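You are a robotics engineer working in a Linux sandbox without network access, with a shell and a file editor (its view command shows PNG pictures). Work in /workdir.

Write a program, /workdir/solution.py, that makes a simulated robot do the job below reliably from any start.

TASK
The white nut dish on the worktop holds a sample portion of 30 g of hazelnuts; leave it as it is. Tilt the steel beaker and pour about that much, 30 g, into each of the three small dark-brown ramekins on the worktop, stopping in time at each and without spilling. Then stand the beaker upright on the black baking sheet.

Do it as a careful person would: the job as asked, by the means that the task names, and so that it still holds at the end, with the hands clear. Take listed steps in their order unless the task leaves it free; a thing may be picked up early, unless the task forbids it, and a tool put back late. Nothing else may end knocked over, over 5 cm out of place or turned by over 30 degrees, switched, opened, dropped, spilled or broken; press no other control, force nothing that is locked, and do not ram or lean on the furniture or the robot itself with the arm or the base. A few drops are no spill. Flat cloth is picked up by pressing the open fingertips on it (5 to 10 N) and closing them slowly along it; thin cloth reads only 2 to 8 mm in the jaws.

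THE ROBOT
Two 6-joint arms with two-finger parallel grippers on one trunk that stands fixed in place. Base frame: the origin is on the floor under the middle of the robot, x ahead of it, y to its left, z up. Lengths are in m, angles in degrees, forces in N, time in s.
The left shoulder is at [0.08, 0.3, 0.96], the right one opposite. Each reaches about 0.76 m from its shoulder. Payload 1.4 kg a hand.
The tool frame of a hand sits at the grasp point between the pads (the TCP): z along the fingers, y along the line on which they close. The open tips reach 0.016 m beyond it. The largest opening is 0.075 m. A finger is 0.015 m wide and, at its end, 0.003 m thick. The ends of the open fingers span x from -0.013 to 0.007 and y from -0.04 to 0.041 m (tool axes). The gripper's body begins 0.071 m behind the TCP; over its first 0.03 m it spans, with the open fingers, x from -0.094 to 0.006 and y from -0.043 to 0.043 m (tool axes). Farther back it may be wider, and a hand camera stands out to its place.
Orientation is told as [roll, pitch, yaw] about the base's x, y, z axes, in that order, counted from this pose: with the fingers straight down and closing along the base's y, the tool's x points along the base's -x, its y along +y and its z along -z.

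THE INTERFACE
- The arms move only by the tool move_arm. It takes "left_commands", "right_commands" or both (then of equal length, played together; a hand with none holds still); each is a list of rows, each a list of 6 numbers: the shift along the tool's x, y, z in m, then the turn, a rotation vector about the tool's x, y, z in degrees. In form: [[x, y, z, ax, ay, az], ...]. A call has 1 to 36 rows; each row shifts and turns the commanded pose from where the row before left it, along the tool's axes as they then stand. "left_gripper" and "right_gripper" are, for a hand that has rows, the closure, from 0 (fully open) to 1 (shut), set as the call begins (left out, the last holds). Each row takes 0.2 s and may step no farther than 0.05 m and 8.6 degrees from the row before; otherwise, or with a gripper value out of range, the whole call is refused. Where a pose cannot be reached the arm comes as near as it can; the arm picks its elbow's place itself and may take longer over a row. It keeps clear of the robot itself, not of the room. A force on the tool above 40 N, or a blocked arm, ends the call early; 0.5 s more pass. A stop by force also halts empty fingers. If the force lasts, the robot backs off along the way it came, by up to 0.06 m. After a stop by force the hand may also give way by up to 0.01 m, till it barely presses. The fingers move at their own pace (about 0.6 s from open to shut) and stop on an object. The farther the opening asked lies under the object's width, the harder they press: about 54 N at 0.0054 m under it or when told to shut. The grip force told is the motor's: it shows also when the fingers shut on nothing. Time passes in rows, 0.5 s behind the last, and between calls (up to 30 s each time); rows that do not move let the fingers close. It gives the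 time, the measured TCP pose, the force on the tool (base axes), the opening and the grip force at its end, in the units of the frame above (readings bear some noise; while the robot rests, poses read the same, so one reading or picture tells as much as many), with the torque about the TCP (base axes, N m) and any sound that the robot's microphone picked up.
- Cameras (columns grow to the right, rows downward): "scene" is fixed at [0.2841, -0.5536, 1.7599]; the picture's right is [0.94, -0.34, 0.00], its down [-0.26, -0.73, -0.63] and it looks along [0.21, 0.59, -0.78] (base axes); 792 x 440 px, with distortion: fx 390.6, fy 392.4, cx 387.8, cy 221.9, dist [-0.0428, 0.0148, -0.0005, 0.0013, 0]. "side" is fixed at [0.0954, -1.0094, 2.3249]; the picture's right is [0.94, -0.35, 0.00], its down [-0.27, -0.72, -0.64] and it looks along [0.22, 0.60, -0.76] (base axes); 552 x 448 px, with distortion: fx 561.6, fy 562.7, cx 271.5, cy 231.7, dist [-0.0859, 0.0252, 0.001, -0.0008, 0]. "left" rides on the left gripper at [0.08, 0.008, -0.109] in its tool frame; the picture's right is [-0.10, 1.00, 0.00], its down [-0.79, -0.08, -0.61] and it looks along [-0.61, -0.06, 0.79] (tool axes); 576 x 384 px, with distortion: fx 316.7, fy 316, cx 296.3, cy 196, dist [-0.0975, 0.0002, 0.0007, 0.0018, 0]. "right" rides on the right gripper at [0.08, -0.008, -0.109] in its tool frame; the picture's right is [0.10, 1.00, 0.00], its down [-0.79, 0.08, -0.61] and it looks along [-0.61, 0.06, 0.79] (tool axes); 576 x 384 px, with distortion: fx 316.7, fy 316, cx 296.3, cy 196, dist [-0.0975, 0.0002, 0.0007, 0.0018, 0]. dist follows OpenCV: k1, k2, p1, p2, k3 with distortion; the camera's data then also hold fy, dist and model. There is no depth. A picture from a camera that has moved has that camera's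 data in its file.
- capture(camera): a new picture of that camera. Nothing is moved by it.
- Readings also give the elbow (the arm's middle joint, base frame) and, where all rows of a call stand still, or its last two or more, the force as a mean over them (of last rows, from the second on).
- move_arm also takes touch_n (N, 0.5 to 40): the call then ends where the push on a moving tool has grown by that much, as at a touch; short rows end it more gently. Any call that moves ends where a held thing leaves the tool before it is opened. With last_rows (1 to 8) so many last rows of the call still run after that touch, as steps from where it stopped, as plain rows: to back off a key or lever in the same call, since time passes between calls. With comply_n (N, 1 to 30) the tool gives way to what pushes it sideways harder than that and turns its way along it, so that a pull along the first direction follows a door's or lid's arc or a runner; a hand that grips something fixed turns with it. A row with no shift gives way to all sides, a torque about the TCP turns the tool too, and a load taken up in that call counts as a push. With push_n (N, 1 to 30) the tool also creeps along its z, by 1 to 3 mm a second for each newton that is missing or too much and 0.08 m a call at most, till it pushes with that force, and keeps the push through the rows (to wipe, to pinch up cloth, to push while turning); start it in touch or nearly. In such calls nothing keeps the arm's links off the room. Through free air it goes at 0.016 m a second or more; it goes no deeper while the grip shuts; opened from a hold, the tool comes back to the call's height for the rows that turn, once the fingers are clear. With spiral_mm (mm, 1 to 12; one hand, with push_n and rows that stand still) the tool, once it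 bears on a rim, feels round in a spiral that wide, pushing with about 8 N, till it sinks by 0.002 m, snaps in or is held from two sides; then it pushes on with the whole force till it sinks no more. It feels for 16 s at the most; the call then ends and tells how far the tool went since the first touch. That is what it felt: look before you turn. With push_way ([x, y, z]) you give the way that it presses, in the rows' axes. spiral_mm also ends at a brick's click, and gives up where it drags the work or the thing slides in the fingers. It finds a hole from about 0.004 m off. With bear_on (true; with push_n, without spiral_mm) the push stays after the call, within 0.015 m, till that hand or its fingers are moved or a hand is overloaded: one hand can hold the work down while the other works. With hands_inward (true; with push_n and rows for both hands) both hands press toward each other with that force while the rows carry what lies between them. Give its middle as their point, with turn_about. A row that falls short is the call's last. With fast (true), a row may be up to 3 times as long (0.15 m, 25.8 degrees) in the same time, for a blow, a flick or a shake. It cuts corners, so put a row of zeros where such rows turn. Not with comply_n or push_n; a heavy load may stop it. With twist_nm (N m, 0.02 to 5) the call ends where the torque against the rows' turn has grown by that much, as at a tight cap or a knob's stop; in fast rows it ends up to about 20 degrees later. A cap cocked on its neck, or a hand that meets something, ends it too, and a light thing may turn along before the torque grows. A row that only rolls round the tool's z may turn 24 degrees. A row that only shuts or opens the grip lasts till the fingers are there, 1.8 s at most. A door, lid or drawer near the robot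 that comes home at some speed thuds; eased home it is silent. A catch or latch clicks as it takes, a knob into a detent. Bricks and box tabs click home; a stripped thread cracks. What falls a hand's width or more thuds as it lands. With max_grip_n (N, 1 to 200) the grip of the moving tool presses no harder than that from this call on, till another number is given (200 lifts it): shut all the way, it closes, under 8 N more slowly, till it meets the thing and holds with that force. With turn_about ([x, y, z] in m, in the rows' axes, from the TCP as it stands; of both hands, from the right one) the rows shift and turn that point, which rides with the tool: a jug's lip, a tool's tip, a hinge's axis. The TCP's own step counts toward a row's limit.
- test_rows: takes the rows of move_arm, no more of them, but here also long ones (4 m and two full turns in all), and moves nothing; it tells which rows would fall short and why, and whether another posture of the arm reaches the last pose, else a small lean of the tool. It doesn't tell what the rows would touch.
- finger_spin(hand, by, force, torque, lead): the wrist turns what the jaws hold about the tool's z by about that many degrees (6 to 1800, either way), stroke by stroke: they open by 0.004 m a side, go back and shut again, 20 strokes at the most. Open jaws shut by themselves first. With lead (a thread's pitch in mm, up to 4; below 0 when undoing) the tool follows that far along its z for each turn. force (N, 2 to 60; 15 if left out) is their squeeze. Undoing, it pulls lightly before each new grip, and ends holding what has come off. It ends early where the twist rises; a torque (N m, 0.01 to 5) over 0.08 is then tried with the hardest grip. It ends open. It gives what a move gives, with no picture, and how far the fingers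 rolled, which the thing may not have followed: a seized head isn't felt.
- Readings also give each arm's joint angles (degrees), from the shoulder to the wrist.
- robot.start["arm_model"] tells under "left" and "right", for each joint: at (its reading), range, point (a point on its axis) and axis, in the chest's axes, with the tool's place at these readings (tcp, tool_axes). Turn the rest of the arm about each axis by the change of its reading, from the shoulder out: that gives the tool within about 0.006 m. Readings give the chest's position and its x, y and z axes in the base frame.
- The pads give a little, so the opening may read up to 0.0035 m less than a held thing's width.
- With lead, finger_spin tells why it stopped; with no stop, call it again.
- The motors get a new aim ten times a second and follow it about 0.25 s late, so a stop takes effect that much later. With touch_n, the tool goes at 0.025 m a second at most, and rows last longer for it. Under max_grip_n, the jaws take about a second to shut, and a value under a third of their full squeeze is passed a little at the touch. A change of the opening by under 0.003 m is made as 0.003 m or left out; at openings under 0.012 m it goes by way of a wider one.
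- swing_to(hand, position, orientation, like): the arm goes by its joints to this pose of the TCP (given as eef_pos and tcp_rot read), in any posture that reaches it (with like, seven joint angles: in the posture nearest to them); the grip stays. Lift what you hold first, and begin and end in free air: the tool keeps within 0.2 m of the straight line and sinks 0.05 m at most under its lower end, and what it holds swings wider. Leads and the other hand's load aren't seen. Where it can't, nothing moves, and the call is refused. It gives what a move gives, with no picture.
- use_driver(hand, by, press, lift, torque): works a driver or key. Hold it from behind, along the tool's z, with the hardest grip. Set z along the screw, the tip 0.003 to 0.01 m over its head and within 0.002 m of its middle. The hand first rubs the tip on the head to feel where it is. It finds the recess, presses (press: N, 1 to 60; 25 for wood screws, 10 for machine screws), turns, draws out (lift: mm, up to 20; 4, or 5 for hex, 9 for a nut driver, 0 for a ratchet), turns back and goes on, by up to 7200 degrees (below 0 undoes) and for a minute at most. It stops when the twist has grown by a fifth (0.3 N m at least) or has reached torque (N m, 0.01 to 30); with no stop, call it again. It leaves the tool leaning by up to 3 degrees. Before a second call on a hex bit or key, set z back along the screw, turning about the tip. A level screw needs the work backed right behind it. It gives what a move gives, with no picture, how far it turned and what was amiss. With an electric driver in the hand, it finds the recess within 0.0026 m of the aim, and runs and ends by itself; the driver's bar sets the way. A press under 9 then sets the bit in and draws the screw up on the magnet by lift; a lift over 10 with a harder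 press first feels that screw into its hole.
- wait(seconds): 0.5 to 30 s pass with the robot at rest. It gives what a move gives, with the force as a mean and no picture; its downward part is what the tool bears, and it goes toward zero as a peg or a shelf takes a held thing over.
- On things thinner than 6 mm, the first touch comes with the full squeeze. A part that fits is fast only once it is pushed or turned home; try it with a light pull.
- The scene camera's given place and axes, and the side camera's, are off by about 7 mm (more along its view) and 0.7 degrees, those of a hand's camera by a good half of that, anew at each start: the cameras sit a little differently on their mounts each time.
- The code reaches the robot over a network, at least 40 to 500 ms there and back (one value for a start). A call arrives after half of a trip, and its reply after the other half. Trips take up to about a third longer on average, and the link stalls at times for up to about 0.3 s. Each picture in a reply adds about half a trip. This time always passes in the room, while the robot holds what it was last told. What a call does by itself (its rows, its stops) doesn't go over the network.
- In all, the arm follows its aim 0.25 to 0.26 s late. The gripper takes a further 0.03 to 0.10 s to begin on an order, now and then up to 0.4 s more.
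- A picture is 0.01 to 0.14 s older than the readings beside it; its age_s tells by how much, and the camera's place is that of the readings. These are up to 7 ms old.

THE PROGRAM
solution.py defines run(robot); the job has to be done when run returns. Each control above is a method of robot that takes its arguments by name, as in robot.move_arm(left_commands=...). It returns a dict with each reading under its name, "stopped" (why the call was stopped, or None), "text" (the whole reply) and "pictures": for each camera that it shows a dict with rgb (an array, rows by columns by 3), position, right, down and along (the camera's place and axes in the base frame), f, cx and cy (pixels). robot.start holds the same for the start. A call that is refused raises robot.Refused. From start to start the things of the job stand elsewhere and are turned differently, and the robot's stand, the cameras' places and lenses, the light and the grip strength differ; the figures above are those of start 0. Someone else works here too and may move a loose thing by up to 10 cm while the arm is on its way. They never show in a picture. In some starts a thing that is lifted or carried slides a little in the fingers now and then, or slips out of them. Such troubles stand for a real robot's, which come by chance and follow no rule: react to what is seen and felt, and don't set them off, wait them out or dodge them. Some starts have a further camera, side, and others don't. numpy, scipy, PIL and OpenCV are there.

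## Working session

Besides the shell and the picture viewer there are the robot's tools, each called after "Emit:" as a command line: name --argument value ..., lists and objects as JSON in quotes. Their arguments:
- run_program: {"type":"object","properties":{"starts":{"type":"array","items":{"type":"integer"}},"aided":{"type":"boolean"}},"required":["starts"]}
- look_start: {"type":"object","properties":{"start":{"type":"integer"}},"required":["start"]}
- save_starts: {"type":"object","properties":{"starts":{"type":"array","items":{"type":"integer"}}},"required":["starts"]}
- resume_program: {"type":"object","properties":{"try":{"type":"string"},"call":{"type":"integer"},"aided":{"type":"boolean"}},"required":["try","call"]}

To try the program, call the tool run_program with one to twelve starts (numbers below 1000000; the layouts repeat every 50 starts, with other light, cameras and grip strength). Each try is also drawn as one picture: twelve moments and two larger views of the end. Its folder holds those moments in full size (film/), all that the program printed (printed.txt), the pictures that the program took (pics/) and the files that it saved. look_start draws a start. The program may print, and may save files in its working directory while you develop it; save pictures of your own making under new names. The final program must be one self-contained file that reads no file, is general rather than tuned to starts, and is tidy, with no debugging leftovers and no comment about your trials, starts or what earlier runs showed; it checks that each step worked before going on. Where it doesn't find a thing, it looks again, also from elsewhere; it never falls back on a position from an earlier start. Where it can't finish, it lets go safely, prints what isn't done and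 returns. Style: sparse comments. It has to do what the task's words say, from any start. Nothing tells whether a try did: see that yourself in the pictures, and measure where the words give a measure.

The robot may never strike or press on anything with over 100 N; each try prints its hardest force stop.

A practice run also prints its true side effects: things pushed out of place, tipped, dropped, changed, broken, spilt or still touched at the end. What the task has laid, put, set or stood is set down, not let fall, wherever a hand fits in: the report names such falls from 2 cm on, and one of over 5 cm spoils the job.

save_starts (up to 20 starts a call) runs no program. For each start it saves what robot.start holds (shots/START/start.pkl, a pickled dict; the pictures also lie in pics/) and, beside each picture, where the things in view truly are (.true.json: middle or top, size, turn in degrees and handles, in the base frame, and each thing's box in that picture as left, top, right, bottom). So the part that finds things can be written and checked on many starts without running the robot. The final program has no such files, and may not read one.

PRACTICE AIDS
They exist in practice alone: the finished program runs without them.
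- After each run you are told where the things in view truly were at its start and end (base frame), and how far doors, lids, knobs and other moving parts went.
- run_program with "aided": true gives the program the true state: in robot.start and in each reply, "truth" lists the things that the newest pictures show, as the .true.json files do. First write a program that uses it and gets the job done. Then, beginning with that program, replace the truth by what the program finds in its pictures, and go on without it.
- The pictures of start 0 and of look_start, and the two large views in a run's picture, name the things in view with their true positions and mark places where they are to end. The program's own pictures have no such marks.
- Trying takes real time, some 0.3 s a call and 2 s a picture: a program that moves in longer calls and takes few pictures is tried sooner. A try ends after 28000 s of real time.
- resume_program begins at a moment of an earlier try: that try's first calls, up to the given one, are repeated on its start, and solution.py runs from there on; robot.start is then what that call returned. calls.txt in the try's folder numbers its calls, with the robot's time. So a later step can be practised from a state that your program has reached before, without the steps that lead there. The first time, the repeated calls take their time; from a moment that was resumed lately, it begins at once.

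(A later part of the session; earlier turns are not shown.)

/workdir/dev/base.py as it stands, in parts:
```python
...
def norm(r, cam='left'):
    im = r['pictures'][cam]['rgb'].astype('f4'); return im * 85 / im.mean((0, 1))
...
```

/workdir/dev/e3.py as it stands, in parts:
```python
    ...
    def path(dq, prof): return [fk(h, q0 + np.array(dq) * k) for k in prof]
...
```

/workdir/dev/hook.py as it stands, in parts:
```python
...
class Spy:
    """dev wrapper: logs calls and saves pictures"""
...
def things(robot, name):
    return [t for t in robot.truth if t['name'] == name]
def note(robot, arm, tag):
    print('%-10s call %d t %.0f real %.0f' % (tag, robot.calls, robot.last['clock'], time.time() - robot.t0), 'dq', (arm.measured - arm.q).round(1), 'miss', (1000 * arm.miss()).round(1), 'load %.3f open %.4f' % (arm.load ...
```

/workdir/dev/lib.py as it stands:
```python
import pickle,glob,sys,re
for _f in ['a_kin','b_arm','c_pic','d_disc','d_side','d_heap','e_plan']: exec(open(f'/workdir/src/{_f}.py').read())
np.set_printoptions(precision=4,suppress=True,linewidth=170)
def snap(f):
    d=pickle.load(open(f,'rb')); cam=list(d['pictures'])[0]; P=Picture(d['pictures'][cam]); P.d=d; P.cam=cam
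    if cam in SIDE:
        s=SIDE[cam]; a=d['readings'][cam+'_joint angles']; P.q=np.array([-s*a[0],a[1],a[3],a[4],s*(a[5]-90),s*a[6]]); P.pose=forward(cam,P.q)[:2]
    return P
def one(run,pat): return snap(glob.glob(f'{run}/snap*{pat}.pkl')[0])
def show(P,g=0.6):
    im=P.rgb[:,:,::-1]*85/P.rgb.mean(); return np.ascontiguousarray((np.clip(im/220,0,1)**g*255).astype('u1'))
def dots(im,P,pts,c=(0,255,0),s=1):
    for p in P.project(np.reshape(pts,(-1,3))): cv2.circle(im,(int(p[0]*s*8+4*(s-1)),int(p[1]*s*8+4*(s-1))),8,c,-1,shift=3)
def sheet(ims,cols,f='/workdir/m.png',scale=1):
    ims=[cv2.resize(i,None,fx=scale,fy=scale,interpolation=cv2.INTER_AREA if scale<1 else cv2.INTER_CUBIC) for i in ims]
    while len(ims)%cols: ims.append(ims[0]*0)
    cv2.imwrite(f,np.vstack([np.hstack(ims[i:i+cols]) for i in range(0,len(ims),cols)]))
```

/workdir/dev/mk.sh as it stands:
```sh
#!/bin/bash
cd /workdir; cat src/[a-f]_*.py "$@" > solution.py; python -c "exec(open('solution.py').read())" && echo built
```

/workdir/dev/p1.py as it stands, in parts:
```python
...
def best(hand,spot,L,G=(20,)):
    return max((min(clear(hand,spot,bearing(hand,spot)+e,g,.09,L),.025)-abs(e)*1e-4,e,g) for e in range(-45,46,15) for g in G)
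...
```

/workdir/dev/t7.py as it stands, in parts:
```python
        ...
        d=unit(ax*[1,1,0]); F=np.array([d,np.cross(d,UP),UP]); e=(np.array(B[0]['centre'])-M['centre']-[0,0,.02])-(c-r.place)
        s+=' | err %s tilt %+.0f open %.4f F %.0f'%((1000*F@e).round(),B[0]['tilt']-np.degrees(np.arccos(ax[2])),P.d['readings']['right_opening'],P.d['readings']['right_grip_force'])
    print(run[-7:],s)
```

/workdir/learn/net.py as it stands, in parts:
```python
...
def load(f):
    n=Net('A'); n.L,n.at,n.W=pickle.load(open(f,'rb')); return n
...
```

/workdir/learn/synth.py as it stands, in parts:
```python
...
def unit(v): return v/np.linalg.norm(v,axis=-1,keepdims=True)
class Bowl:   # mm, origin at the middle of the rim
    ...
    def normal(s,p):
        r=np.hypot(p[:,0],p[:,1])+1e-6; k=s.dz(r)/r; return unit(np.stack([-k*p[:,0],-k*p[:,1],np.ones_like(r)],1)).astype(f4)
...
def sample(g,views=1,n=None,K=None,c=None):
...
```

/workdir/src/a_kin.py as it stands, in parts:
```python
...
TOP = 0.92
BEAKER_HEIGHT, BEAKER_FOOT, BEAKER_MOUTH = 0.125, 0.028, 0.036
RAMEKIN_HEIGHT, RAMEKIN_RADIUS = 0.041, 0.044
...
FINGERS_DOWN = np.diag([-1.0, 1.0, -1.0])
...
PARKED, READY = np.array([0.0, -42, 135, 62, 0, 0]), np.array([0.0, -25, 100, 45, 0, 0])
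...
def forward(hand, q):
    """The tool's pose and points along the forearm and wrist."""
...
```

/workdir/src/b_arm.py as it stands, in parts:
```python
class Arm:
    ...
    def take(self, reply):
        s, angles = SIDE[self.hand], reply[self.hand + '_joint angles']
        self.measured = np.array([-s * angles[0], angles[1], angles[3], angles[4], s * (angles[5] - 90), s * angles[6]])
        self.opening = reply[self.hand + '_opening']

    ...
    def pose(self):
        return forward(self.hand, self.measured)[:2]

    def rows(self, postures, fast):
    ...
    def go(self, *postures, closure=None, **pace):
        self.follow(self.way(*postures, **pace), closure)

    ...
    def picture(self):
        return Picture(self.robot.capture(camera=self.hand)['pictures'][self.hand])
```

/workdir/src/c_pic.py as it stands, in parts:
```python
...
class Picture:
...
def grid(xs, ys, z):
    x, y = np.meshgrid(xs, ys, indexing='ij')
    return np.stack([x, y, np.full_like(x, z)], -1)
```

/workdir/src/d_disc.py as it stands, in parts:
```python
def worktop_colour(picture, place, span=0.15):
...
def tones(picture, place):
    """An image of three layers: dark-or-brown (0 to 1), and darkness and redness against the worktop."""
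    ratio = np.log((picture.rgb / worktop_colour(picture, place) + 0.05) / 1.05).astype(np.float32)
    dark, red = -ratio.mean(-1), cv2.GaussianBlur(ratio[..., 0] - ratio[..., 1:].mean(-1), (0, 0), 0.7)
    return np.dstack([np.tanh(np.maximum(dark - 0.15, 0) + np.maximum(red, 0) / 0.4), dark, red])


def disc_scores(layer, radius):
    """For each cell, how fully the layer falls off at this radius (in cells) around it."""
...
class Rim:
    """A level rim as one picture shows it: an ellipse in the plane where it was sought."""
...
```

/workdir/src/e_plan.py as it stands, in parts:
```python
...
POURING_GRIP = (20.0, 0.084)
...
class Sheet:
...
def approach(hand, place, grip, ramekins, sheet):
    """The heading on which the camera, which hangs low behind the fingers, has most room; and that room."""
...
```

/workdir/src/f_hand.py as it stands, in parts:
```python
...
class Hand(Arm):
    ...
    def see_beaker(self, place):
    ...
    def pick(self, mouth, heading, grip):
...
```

View /workdir/m.png

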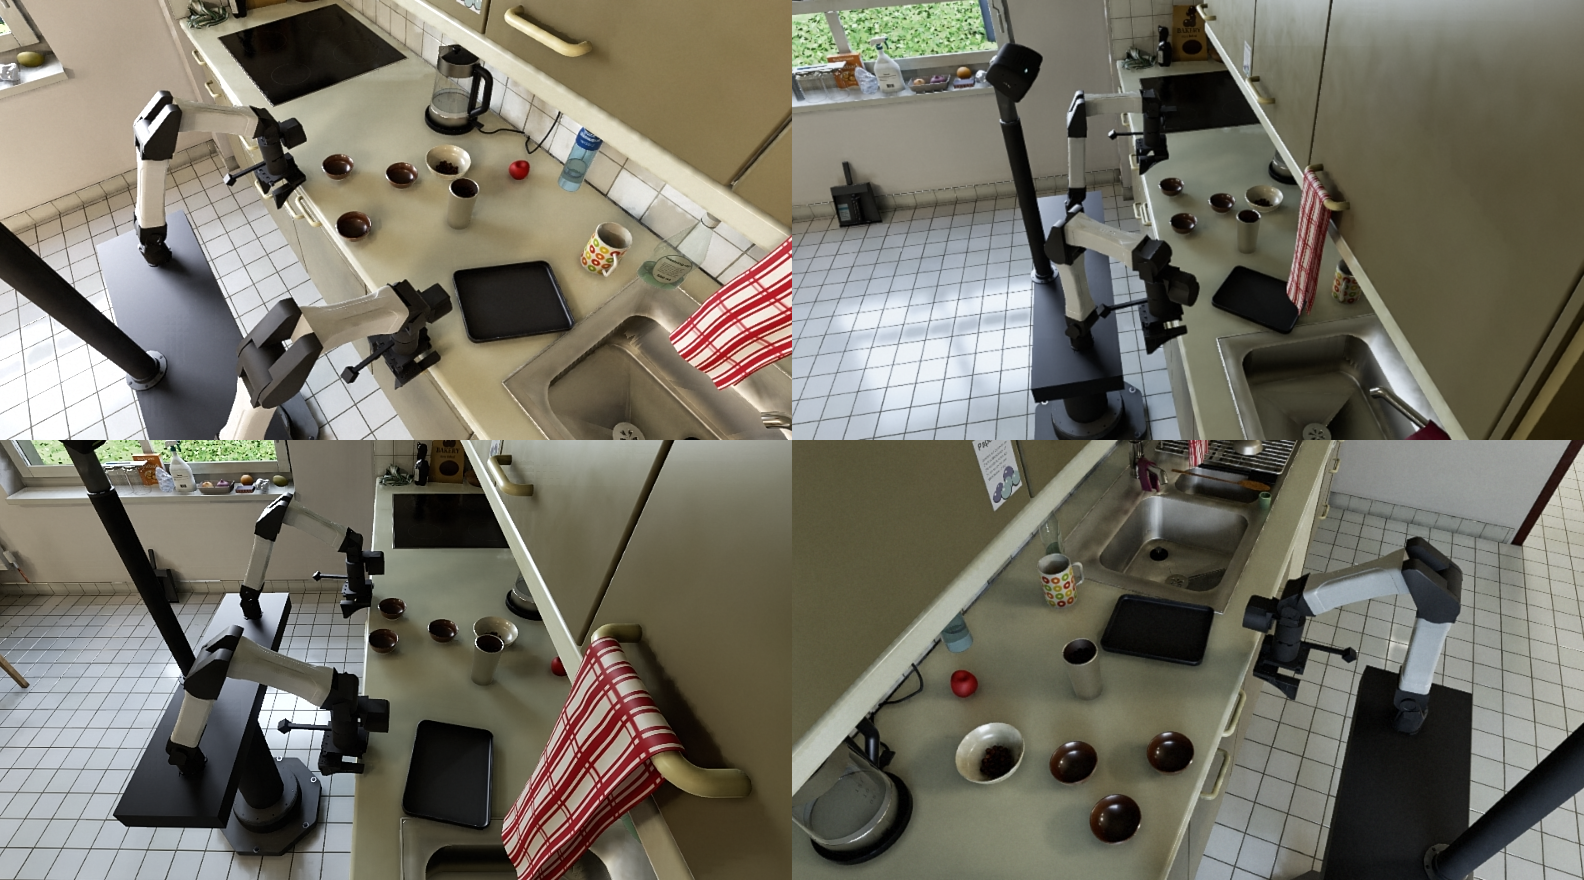

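```bash
cd /workdir; cat > dev/s1.py <<'E'
exec(open('/workdir/dev/lib.py').read()); sys.path.insert(0,'dev'); from lay import load
LL=load(); rows={}
def cands(P):
    c=np.array([.62,-.02,TOP]); layers=tones(P,c); xs,ys=np.arange(.3,.98,.003),np.arange(-.55,.55,.003)
    seen=P.sample(grid(xs,ys,TOP+RAMEKIN_HEIGHT),layers); sizes=np.array([.036,.039,.042,.045,.048])
    sc=np.array([disc_scores(seen[...,0],s/.003) for s in sizes]); best=sc.max(0); out=[]
    for _ in range(8):
        i,j=np.unravel_index(best.argmax(),best.shape); p=np.array([xs[i],ys[j],TOP+RAMEKIN_HEIGHT]); size=sizes[sc[:,i,j].argmax()]; s=best[i,j]
        best[np.hypot(*np.meshgrid(xs-xs[i],ys-ys[j],indexing='ij'))<.06]=-1
        r=Rim(P,layers,p,size,RAMEKIN_RADIUS); inner=P.sample(r.middle+r.shape[0]*np.linspace(.3,.85,6)[:,None,None]*Rim.WAYS,layers).reshape(-1,3)
        out.append((r.middle,s,r.quality,r.shape[0],np.nanmedian(inner[:,1]),np.nanmedian(inner[:,2]),np.nanpercentile(inner[:,2],80)))
    return out
for s,L in LL.items():
    for cam in ('scene','side'):
        if cam not in L['st']['pictures']: continue
        P=Picture(L['st']['pictures'][cam]); got=set()
        for p,*f in cands(P):
            name='other'
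            for n,T,h in (('ram',L['ram'],.041),('beaker',L['beaker'],.125),('dish',L['dish'],.03)):
                for k,t in enumerate(T):
                    q=P.eye+(p-P.eye)*(TOP+h-P.eye[2])/(p[2]-P.eye[2])
                    if np.hypot(*(q-t['centre'])[:2])<.04: name=n; got.add((n,k)); e=np.hypot(*(q-t['centre'])[:2])
            rows.setdefault((cam,name),[]).append(f+[e if name!='other' else 0])
        miss=[m for m in [('ram',0),('ram',1),('ram',2),('beaker',0)] if m not in got]
        if miss: print(s,cam,miss)
print('score quality size dark red red80 err')
for k,v in sorted(rows.items()): print(k,len(v)); print(np.nanpercentile(v,[0,10,50,90,100],axis=0).round(3))
E
time python dev/s1.py 2>&1 | grep -v -i warn
```

```text
17 scene [('ram', 0), ('ram', 1), ('ram', 2), ('beaker', 0)]
25 scene [('ram', 0), ('ram', 1), ('ram', 2)]
27 scene [('ram', 1)]
score quality size dark red red80 err
('scene', 'beaker') 37
[[0.68  0.778 0.033 1.514 0.085 0.218 0.002]
 [0.745 0.842 0.035 2.051 0.204 0.366 0.006]
 [0.849 1.    0.036 2.46  0.409 0.591 0.013]
 [0.916 1.    0.037 2.57  0.51  0.754 0.02 ]
 [0.938 1.    0.038 2.729 0.661 0.851 0.035]]
('scene', 'dish') 1
[[0.421 0.458 0.051 0.746 0.177 0.348 0.021]
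 [0.421 0.458 0.051 0.746 0.177 0.348 0.021]
 [0.421 0.458 0.051 0.746 0.177 0.348 0.021]
 [0.421 0.458 0.051 0.746 0.177 0.348 0.021]
 [0.421 0.458 0.051 0.746 0.177 0.348 0.021]]
('scene', 'other') 159
[[ 0.346  0.194  0.029 -0.252 -0.167 -0.135  0.   ]
 [ 0.403  0.306  0.033  0.517 -0.073 -0.018  0.   ]
 [ 0.452  0.472  0.038  1.799  0.039  0.093  0.   ]
 [ 0.594  0.6    0.048  2.293  0.553  0.968  0.   ]
 [ 0.786  0.875  0.106  2.56   1.826  2.089  0.   ]]
('scene', 'ram') 107
[[0.488 0.486 0.034 1.424 0.324 0.477 0.002]
 [0.596 0.597 0.038 1.665 0.369 0.543 0.006]
 [0.664 0.722 0.042 1.904 0.423 0.634 0.012]
 [0.782 0.861 0.044 2.079 0.494 0.717 0.021]
 [0.927 0.931 0.048 2.193 0.555 0.796 0.026]]
('side', 'beaker') 38
[[0.51  0.5   0.032 0.884 0.006 0.195 0.002]
 [0.72  0.788 0.034 1.836 0.174 0.341 0.003]
 [0.832 0.924 0.036 2.372 0.31  0.51  0.009]
 [0.938 1.    0.036 2.6   0.532 0.781 0.016]
 [0.954 1.    0.037 2.757 0.78  1.189 0.027]]
('side', 'dish') 1
[[0.534 0.528 0.032 2.49  0.43  0.652 0.006]
 [0.534 0.528 0.032 2.49  0.43  0.652 0.006]
 [0.534 0.528 0.032 2.49  0.43  0.652 0.006]
 [0.534 0.528 0.032 2.49  0.43  0.652 0.006]
 [0.534 0.528 0.032 2.49  0.43  0.652 0.006]]
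('side', 'other') 151
[[ 0.317  0.194  0.028 -0.148 -0.281 -0.217  0.   ]
 [ 0.379  0.319  0.033  0.82  -0.11  -0.05   0.   ]
 [ 0.447  0.431  0.038  1.723  0.04   0.091  0.   ]
 [ 0.586  0.583  0.047  2.398  1.241  1.489  0.   ]
 [ 0.752  0.708  0.076  2.62   1.776  2.227  0.   ]]
('side', 'ram') 114
[[ 0.426  0.472  0.034  0.831 -0.106  0.121  0.002]
 [ 0.58   0.574  0.038  1.592  0.362  0.571  0.005]
 [ 0.695  0.736  0.043  1.843  0.428  0.647  0.009]
 [ 0.812  0.889  0.045  2.083  0.509  0.731  0.018]
 [ 0.897  0.972  0.047  2.288  0.585  0.863  0.03 ]]
real	1m55.424s
user	1m44.532s
sys	0m1.111s
```

```bash
cd /workdir; cat > dev/s2.py <<'E'
exec(open('/workdir/dev/lib.py').read()); sys.path.insert(0,'dev'); from lay import load
LL=load(); ims=[]
for s in map(int,sys.argv[1:]):
    L=LL[s]; P=Picture(L['st']['pictures']['scene']); im=show(P,.8); print(s,P.eye,worktop_colour(P,np.array([.62,-.02,TOP])))
    for t in L['ram']+L['beaker']+L['sheet']: dots(im,P,t['centre'])
    o=np.linspace(-.15,.15,7); dots(im,P,grid(.62+o,o-.02,TOP),(255,0,0)); ims.append(cv2.resize(im,(792,440)))
sheet(ims,2)
E
python dev/s2.py 17 25 27 33 && echo ok
```

```text
17 [ 0.1759 -1.3794  2.0934] [ 99.9697 100.375   80.5625]
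25 [ 0.262  -1.4061  2.0896] [102.8594 103.6504  82.9629]
27 [0.134  0.4273 1.7669] [113.416  108.1973  85.1484]
33 [ 0.1219 -0.6661  1.7191] [112.3076 117.0166  99.75  ]
ok
```

View /workdir/m.png

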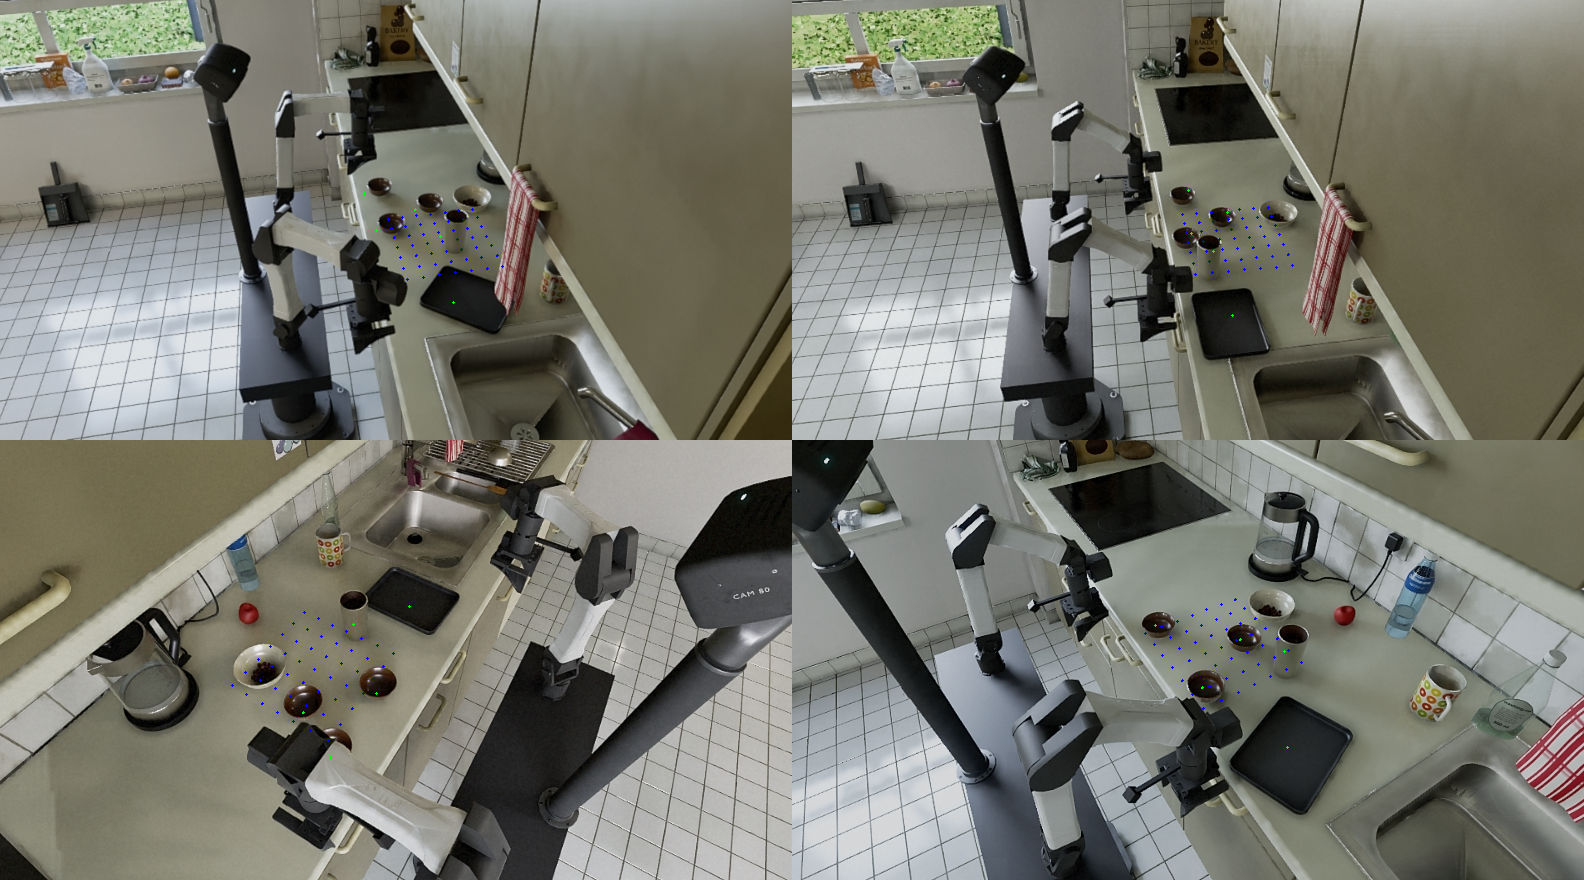

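```bash
cd /workdir; cat > dev/h1.py <<'E'
exec(open('/workdir/dev/lib.py').read())
ims=[]
for run in sys.argv[1:]:
    F=[f for f in sorted(glob.glob(f'runs/{run}/snap*right*')) if re.search(r'_(\d_)?(t\d|empty|E|F)',f)]
    O=[pickle.load(open(f,'rb'))['readings']['right_opening'] for f in F]; print(run,' '.join('%.1f'%(o*1e3) for o in O[::max(1,len(O)//16)]))
    for f in (F[0],F[len(F)//2],F[-1]):
        P=snap(f); ims.append(cv2.putText(show(P),run[4:]+' %.1f'%(P.d['readings']['right_opening']*1e3),(5,20),0,.6,(0,0,255),2))
sheet(ims,3,scale=.85)
E
python dev/h1.py 015_start3 015_start27 017_start32 017_start16 && echo ok
```

```text
015_start3 67.6 67.6 67.3 67.3 67.3 67.0 67.0 67.0 66.1 63.5 63.5 63.2 63.2 62.9 62.9 62.9 63.2 63.2 63.2 63.2 62.9 62.9
015_start27 68.3 68.1 68.1 68.1 68.1 68.1 68.1 68.1 68.1 64.8 65.0 63.9 63.9 63.9 64.0 64.0 63.9 63.9 63.9 63.9
017_start32 67.8 67.8 67.5 67.5 65.3 63.0 63.4 63.0 62.7 62.4 62.4 62.1 62.1 62.1 62.1 62.1 62.1 62.1 61.8
017_start16 68.5 68.5 68.5 68.5 68.5 68.5 68.5 68.5 68.8 68.5 68.5 68.5 68.5 68.5 68.8 68.5 68.5 68.5
ok
```

View /workdir/m.png

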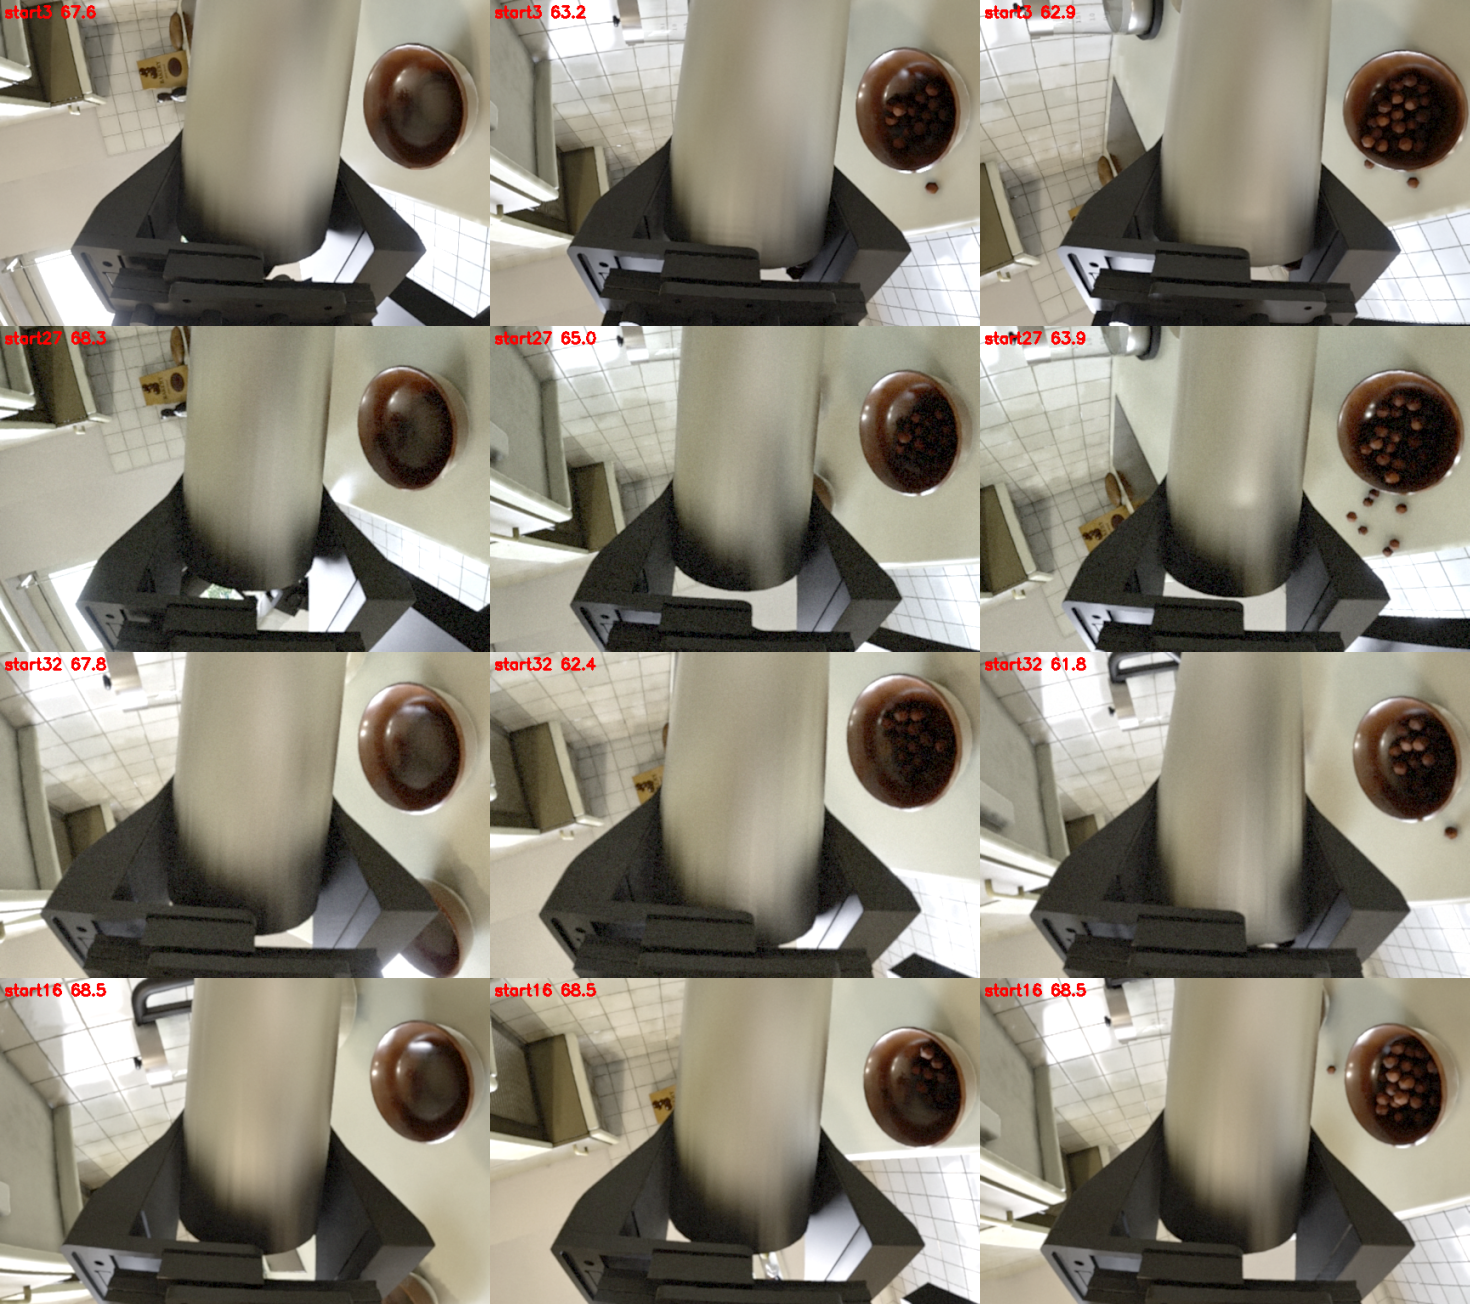

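```bash
cd /workdir; cat > dev/h2.py <<'E'
exec(open('/workdir/dev/lib.py').read())
def outline(eye, mouth, axis, depths, bends):
    """Points on the beaker's two sides and on the near part of its lip, for any number of poses."""
    mouth, axis = mouth[..., None, :], axis[..., None, :]
    ray = eye - mouth
    ray = ray - (ray * axis).sum(-1, keepdims=True) * axis
    toward = unit(ray); across = np.cross(axis, toward)
    radii = BEAKER_MOUTH - (BEAKER_MOUTH - BEAKER_FOOT) * depths[:, None] / BEAKER_HEIGHT
    sine = radii / np.linalg.norm(ray, axis=-1, keepdims=True)
    line, half = mouth - depths[:, None] * axis + radii * sine * toward, radii * np.sqrt(1 - sine ** 2) * across
    return line - half, line + half, mouth + BEAKER_MOUTH * (np.cos(bends)[:, None] * toward + np.sin(bends)[:, None] * across)
def fit_beaker(picture, mouth, axis, spread, bends):
    shade = cv2.GaussianBlur(np.log(picture.rgb + 12), (0, 0), 0.9)
    slopes = [np.tanh(np.abs(cv2.Sobel(shade, cv2.CV_32F, *way)).mean(-1) / 0.2) for way in ((1, 0), (0, 1))]
    across = unit(np.cross(axis, picture.eye - mouth)); frame = np.array([np.cross(across, axis), across, axis])
    depths = np.linspace(0.004, 0.11, 36)
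    def poses(guesses):
        axes = unit(axis + guesses[..., 3:] @ frame[:2])
        return mouth + guesses[..., :3] @ frame + 0.05 * (axes - axis), axes
    dice, best = np.random.default_rng(0), np.zeros((1, 5))
    for narrowing, blur in ((1, 2.5), (0.4, 1.5), (0.2, 1), (0.1, 0.6), (0.04, 0.6)):
        guesses = (best + dice.normal(size=(5000 // len(best), len(best), 5)) * spread * narrowing).reshape(-1, 5)
        edges = [cv2.GaussianBlur(slope, (0, 0), blur) for slope in slopes]
        parts = np.stack([np.nan_to_num(picture.sample(points, edges[k]), nan=0.3).mean(1)
                          for points, k in zip(outline(picture.eye, *poses(guesses), depths, bends), (0, 0, 1))], 1)
        order = np.argsort(0.015 * ((guesses / spread) ** 2).sum(1) - parts @ [1, 1, 0.4])
        best = guesses[order[:40]]
    return *poses(best[0]), parts[order[0]]
if __name__=='__main__':
  ims=[]
  for run in sys.argv[1:]:
    F=[f for f in sorted(glob.glob(f'runs/{run}/snap*right*')) if re.search(r'_(\d_)?(t\d|empty|E|F)',f)]; print(run); log=[]
    g=np.radians(20); a=np.array([-np.cos(g),0,-np.sin(g)]); m=.041*a; B=np.radians(np.linspace(-60,60,25))
    for n,f in enumerate(F[::max(1,len(F)//12)]):
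        P=snap(f); p,R=P.pose; M,A,sc=fit_beaker(P,p+R@m,R@a,np.array([.005,.002,.006,.12,.04]),B); m1,a1=R.T@(M-p),R.T@A; h=m1@a1; c=m1-h*a1
        log.append([P.d['readings']['right_opening']*1e3,h*1e3,np.sign(c[2])*np.hypot(c[0],c[2])*1e3,c[1]*1e3,np.degrees(np.arcsin(-a1[2])),np.degrees(a1[1]),*sc*100]); m,a=m1,a1
        if n in(0,6,11):
            im=show(P)
            for pts in outline(P.eye,M,A,np.linspace(0.004,.125,14),B[::2]): dots(im,P,pts)
            ims.append(im[:,130:480])
    for name,r in zip('open up fwd y pitch lean s1 s2 lip'.split(),np.array(log).T): print('  %-5s'%name,' '.join('%5.1f'%v if name=='open' else '%5.0f'%v for v in r)) if name not in('s1','s2','y') else 0
  sheet(ims,6,scale=.72)
E
time python dev/h2.py 015_start3 015_start27 017_start32 017_start16 && echo ok
```

```text
015_start3
  open   67.6  67.6  67.3  67.3  67.3  67.0  67.0  67.0  66.1  63.5  63.5  63.2  63.2  62.9  62.9  62.9  63.2  63.2  63.2  63.2  62.9  62.9
  up       36    36    31    37    36    35    35    34    34    34    33    34    40    38    38    38    34    34    36    37    38    39
  fwd     -10   -16   -16   -16   -16   -17   -17   -17   -18   -21   -20   -21   -22   -17   -17   -16   -16   -16   -15   -18   -20   -20
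  pitch    10    16    17    16    15    18    17    17    18    22    21    22    23    24    24    24    24    24    27    28    29    29
  lean     -2    -1    -1    -1    -1    -1    -1    -1    -1    -1    -1    -1    -1    -1    -1    -1    -1    -1    -1    -1    -1    -1
  lip      68    67    69    66    64    66    65    67    68    71    73    70    64    72    74    74    80    80    76    73    75    69
015_start27
  open   68.3  68.1  68.1  68.1  68.1  68.1  68.1  68.1  68.1  64.8  65.0  63.9  63.9  63.9  64.0  64.0  63.9  63.9  63.9  63.9
  up       39    34    34    35    34    34    36    35    34    34    34    40    39    40    39    39    40    40    39    39
  fwd      -2     0    -2     1     0    -0     1     0    -0    -1    -1     1     2     2    -0     0     1     2     1     2
  pitch    15    16    18    18    19    19    18    19    15    17    16    16    20    21    16    16    17    17    18    18
  lean      2     2     1     3     2     3     3     3     2     1     2     1     2     1     1     1     0     0    -0     0
  lip      85    98    99   100   100    99    99   100    98    96   100    99    98    97    95    94    94    97   100    98
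017_start32
  open   67.8  67.8  67.5  63.0  63.4  62.7  62.4  62.1  62.1  62.1  62.1  62.1  61.8
  up       36    37    41    45    43    42    42    47    45    49    47    49    50
  fwd     -10   -10   -16   -21   -21   -16   -16   -11   -11   -10   -12   -10   -11
  pitch    14    13    20    22    23    17    18    23    23    25    28    32    37
  lean      1     2    -0     0     0     2     2     2     4     2     2     1     0
  lip      84    83    77    79    71    84    86    83    84    86    86    84    86
017_start16
  open   68.5  68.5  68.5  68.5  68.5  68.5  68.5  68.5  68.5  68.5  68.5  68.5
  up       36    36    34    34    35    34    35    34    34    35    35    35
  fwd      -8    -8    -9    -9    -8    -8    -8    -9    -8    -8    -8    -8
  pitch    20    18    18    19    18    18    18    18    18    18    18    18
  lean      0     1     1     1     1     1     1     0     1     1     1     1
  lip      93    89    94    94    89    94    93    90    91    89    91    91
ok
real	0m47.297s
user	0m26.302s
sys	0m5.746s
```

View /workdir/m.png

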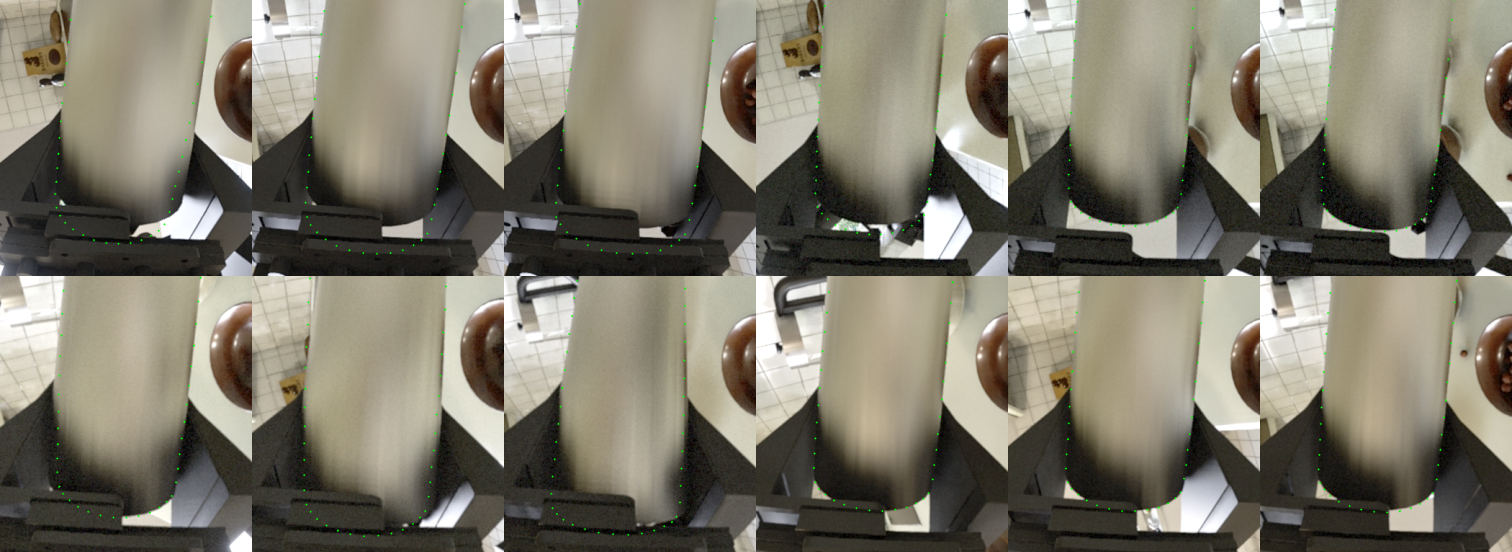

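```bash
cd /workdir; ls runs/017_start24 runs/017_start24/film; tail -4 runs/017_start24/calls.txt | cut -c1-700; cat runs/017_start24/printed.txt | tail -8 | cut -c1-250; ls -la learn/*.npz
```

```text
runs/017_start24:
calls.txt
film
film.png
pics
printed.txt
snap_001_scene_park.pkl
snap_002_right_look.pkl
snap_003_right_pre.pkl
solution.py
views.pkl

runs/017_start24/film:
00_0s.png
01_4s.png
02_4s.png
03_10s.png
04_10s.png
05_15s.png
06_15s.png
07_21s.png
08_21s.png
09_27s.png
10_27s.png
11_30s.png
17 24.8 s move_arm
18 25.7 s move_arm
19 27.3 s move_arm
20 29.6 s move_arm
    self.go(before(0.005, 0.04), before(0.02, 0.08), stride=0.025)
    ~~~~~~~^^^^^^^^^^^^^^^^^^^^^^^^^^^^^^^^^^^^^^^^^^^^^^^^^^^^^^^
  File "solution.py", line 175, in go
    self.follow(self.way(*postures, **pace), closure)
    ~~~~~~~~~~~^^^^^^^^^^^^^^^^^^^^^^^^^^^^^^^^^^^^^^
  File "solution.py", line 159, in follow
    raise Trouble(f'the {self.hand} arm was stopped: {reply["stopped"]}')
<run_path>.Trouble: the right arm was stopped: stopped in row 5 (right hand): the arm was blocked; the commanded pose is now the measured one
ls: cannot access 'learn/*.npz': No such file or directory
```

```bash
cd /workdir; python - <<'E'
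exec(open('/workdir/dev/lib.py').read())
r='runs/017_start24'; P=one(r,'pre'); print(P.q,P.pose[0]); a=show(P)
f=[cv2.imread(f'{r}/film/{n}.png') for n in ('09_27s','11_30s')]; print(f[0].shape)
sheet([cv2.resize(a,(520,350))]+[cv2.resize(i,(520,350)) for i in f],3)
E
```

```text
[17.1 30.9 76.4  2.9 -0.2 -0.1] [ 0.6505 -0.1189  1.0467]
(400, 640, 3)
```

View /workdir/m.png

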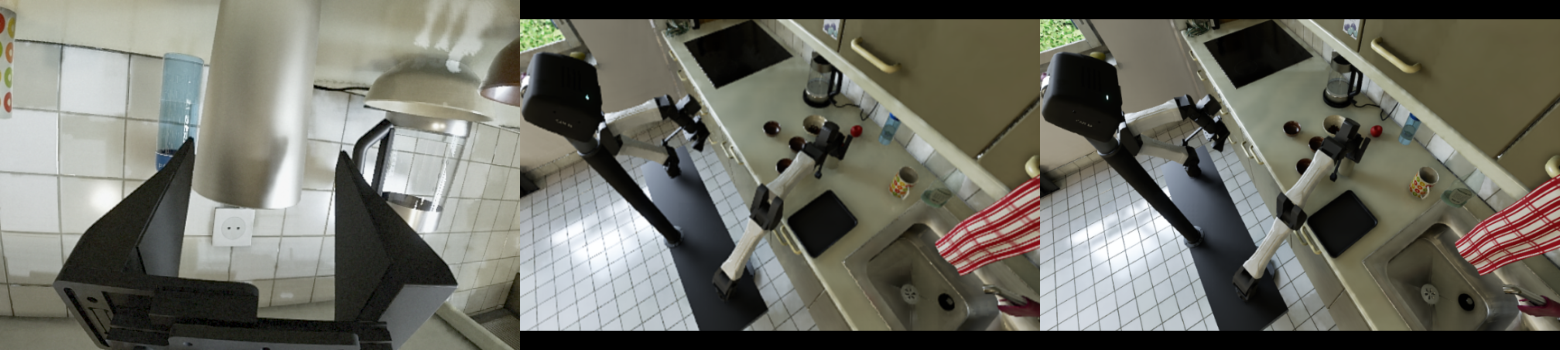

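```bash
cd /workdir; python - <<'E'
import sys; sys.path.insert(0,'dev'); from lay import load
exec(open('/workdir/dev/lib.py').read())
LL=load()
for t in LL[7]['all']:
    c=t.get('centre') or t.get('top')
    if c and c[2]>.9 and abs(c[1])<.8: print(t['name'],np.round(c,2),np.round(t.get('size'),2),t.get('handles') and np.round(t['handles'],2).tolist())
S=np.array([L['sheet'][0]['centre'] for L in LL.values()]); print(S.min(0),S.max(0),np.hypot(S[:,0]-.06,S[:,1]+.3).max())
for n in ('towel','mug','apple','nut dish'):
    D=np.array([np.r_[np.array(t['centre'][:2])-L['sheet'][0]['centre'][:2],np.array(t['centre'][:2])-L['beaker'][0]['centre'][:2],t['centre']] for L in LL.values() for t in L['all'] if n in t['name'] and abs(t['centre'][1])<.9])
    if len(D): print(n,len(D),'to sheet %.2f to beaker %.2f'%(np.hypot(*D.T[:2]).min(),np.hypot(*D.T[2:4]).min()),D[:,4:].min(0),D[:,4:].max(0))
for q in (PARKED,READY): print(forward('right',q)[0],forward('right',q)[1][:,2])
R=np.array([[min(np.linalg.norm(np.array(a['centre'])-b['centre']) for a in L['ram'] for b in L['ram'] if a is not b),min(np.hypot(*(np.array(a['centre'])-L['beaker'][0]['centre'])[:2]) for a in L['ram']),min(a['centre'][0] for a in L['ram'])] for L in LL.values()]); print(R.min(0),R.max(0))
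E
grep -h "meet the robot" runs/01[67]*/printed.txt | cut -c1-260 | head -4
```

```text
steel beaker [ 0.64 -0.16  0.98] [0.07 0.07 0.12] None
ramekin [ 0.46 -0.11  0.94] [0.09 0.09 0.04] None
ramekin [0.47 0.08 0.94] [0.09 0.09 0.04] None
ramekin [0.62 0.03 0.94] [0.09 0.09 0.04] None
small baking sheet [ 0.61 -0.39  0.93] [0.24 0.18 0.02] None
[ 0.395 -0.414  0.929] [ 0.714 -0.198  0.93 ] 0.6569665136062872
nut dish 2 to sheet 0.44 to beaker 0.21 [0.71  0.13  0.943] [0.71  0.13  0.943]
[ 0.2128 -0.3     0.9669] [ 0.4226  0.     -0.9063]
[ 0.3757 -0.3     1.1624] [ 0.866  0.    -0.5  ]
[0.1244 0.1152 0.39  ] [0.2016 0.2526 0.613 ]
   !! 92 move_arm None ["right hand out of reach, approached as far as the arm can: row 11 (row 11: the arm would meet the robot's body"]
   !! 95 move_arm None ["right hand out of reach, approached as far as the arm can: row 12 (row 12: the arm would meet the robot's body"]
   !! 94 move_arm None ["right hand out of reach, approached as far as the arm can: row 10 (row 10: the arm would meet the robot's body"]
   !! 97 move_arm None ["right hand out of reach, approached as far as the arm can: row 10 (row 10: the arm would meet the robot's body"]
```

```bash
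cd /workdir; grep -rh "out of reach" runs/*/printed.txt | cut -c1-420 | awk '{print length($0), $0}' | sort -rn | head -3; grep -rh "commanded pose" runs/*/printed.txt | sed 's/.*stopped in/stopped in/' | cut -c1-200 | sort | uniq -c | sort -rn | head -5; sed -n 1,40p dev/base.py | grep -n -i "short\|reach\|command" | head; ls -la learn/*.npz
```

```text
237    !! 2 move_arm None ["right hand out of reach, approached as far as the arm can: row 5 (row 5: the arm would meet the robot's body; short by 0.004 m and 1.0 degrees)", "right joints allow a turn about the tool's z of: [110.0, -110.0]"]
237    !! 2 move_arm None ["right hand out of reach, approached as far as the arm can: row 4 (row 4: the arm would meet the robot's body; short by 0.004 m and 1.0 degrees)", "right joints allow a turn about the tool's z of: [110.0, -110.0]"]
235    !! 1 move_arm None ["left hand out of reach, approached as far as the arm can: row 4 (row 4: the arm would meet the robot's body; short by 0.003 m and 1.0 degrees)", "left joints allow a turn about the tool's z of: [110.0, -110.0]"]
      2 stopped in row 5 (right hand): the held thing left the tool; the commanded pose is now the measured one']
      2 stopped in row 5 (right hand): the held thing left the tool; the commanded pose is now the measured one
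      1 stopped in row 5 (right hand): the arm was blocked; the commanded pose is now the measured one']
      1 stopped in row 5 (right hand): the arm was blocked; the commanded pose is now the measured one
ls: cannot access 'learn/*.npz': No such file or directory
```

```bash
cd /workdir; cat > dev/g5.py <<'E'
def run(robot):
    robot = Spy(robot); L, A = Hand(robot, 'left'), Hand(robot, 'right')
    L.go(PARKED); A.go(PARKED)
    b = np.array(things(robot, 'steel beaker')[0]['centre']); rams = [np.array(t['centre']) for t in things(robot, 'ramekin')]
    S = things(robot, 'small baking sheet')[0]; sheet = Sheet(S['centre'], S['yaw'])
    A.go(READY); mouth = A.see_beaker(b); hd, room = approach('right', mouth, POURING_GRIP, rams, sheet); print(mouth, b, hd, room)
    f = A.follow
    def spy(*a, **k):
        try: f(*a, **k)
        finally: print(np.round(a[0][-1], 1), A.measured, robot.last['right_contact_force'], A.opening, robot.last['right_eef_pos'])
    A.follow = spy
    try: A.pick(mouth, hd, POURING_GRIP)
    except Trouble as e: print(e, robot.last['text'][:300])
    robot.capture(camera='right'); robot.capture(camera='scene')
    L.go(np.array([60, -25, 100, 45, 0, 0.])); note(robot, L, 'left out')
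    r = robot.move_arm(left_commands=[[0, 0, .04, 0, 0, 0]] * 12); print(r['text'][:260], r['left_eef_pos'])
    L.take(robot.move_arm(left_commands=[[0, 0, -.04, 0, 0, 0]] * 12)); note(robot, L, 'back')
    p, R = L.command
    r = robot.swing_to(hand='left', position=p.tolist(), orientation=Rotation.from_matrix(R @ FINGERS_DOWN).as_euler('xyz', degrees=True).tolist(), like=r['left_joint angles']); L.take(r); note(robot, L, 'swung')
    r = robot.swing_to(hand='left', position=p.tolist(), orientation=Rotation.from_matrix(R @ FINGERS_DOWN).as_euler('xyz', degrees=True).tolist()); L.take(r); note(robot, L, 'swung')
    L.go(np.array([0, -40, 128, 58, 0, 0.])); note(robot, L, 'parked'); print(L.pose[0])
E
dev/mk.sh dev/hook.py dev/g5.py
```

```text
built
```

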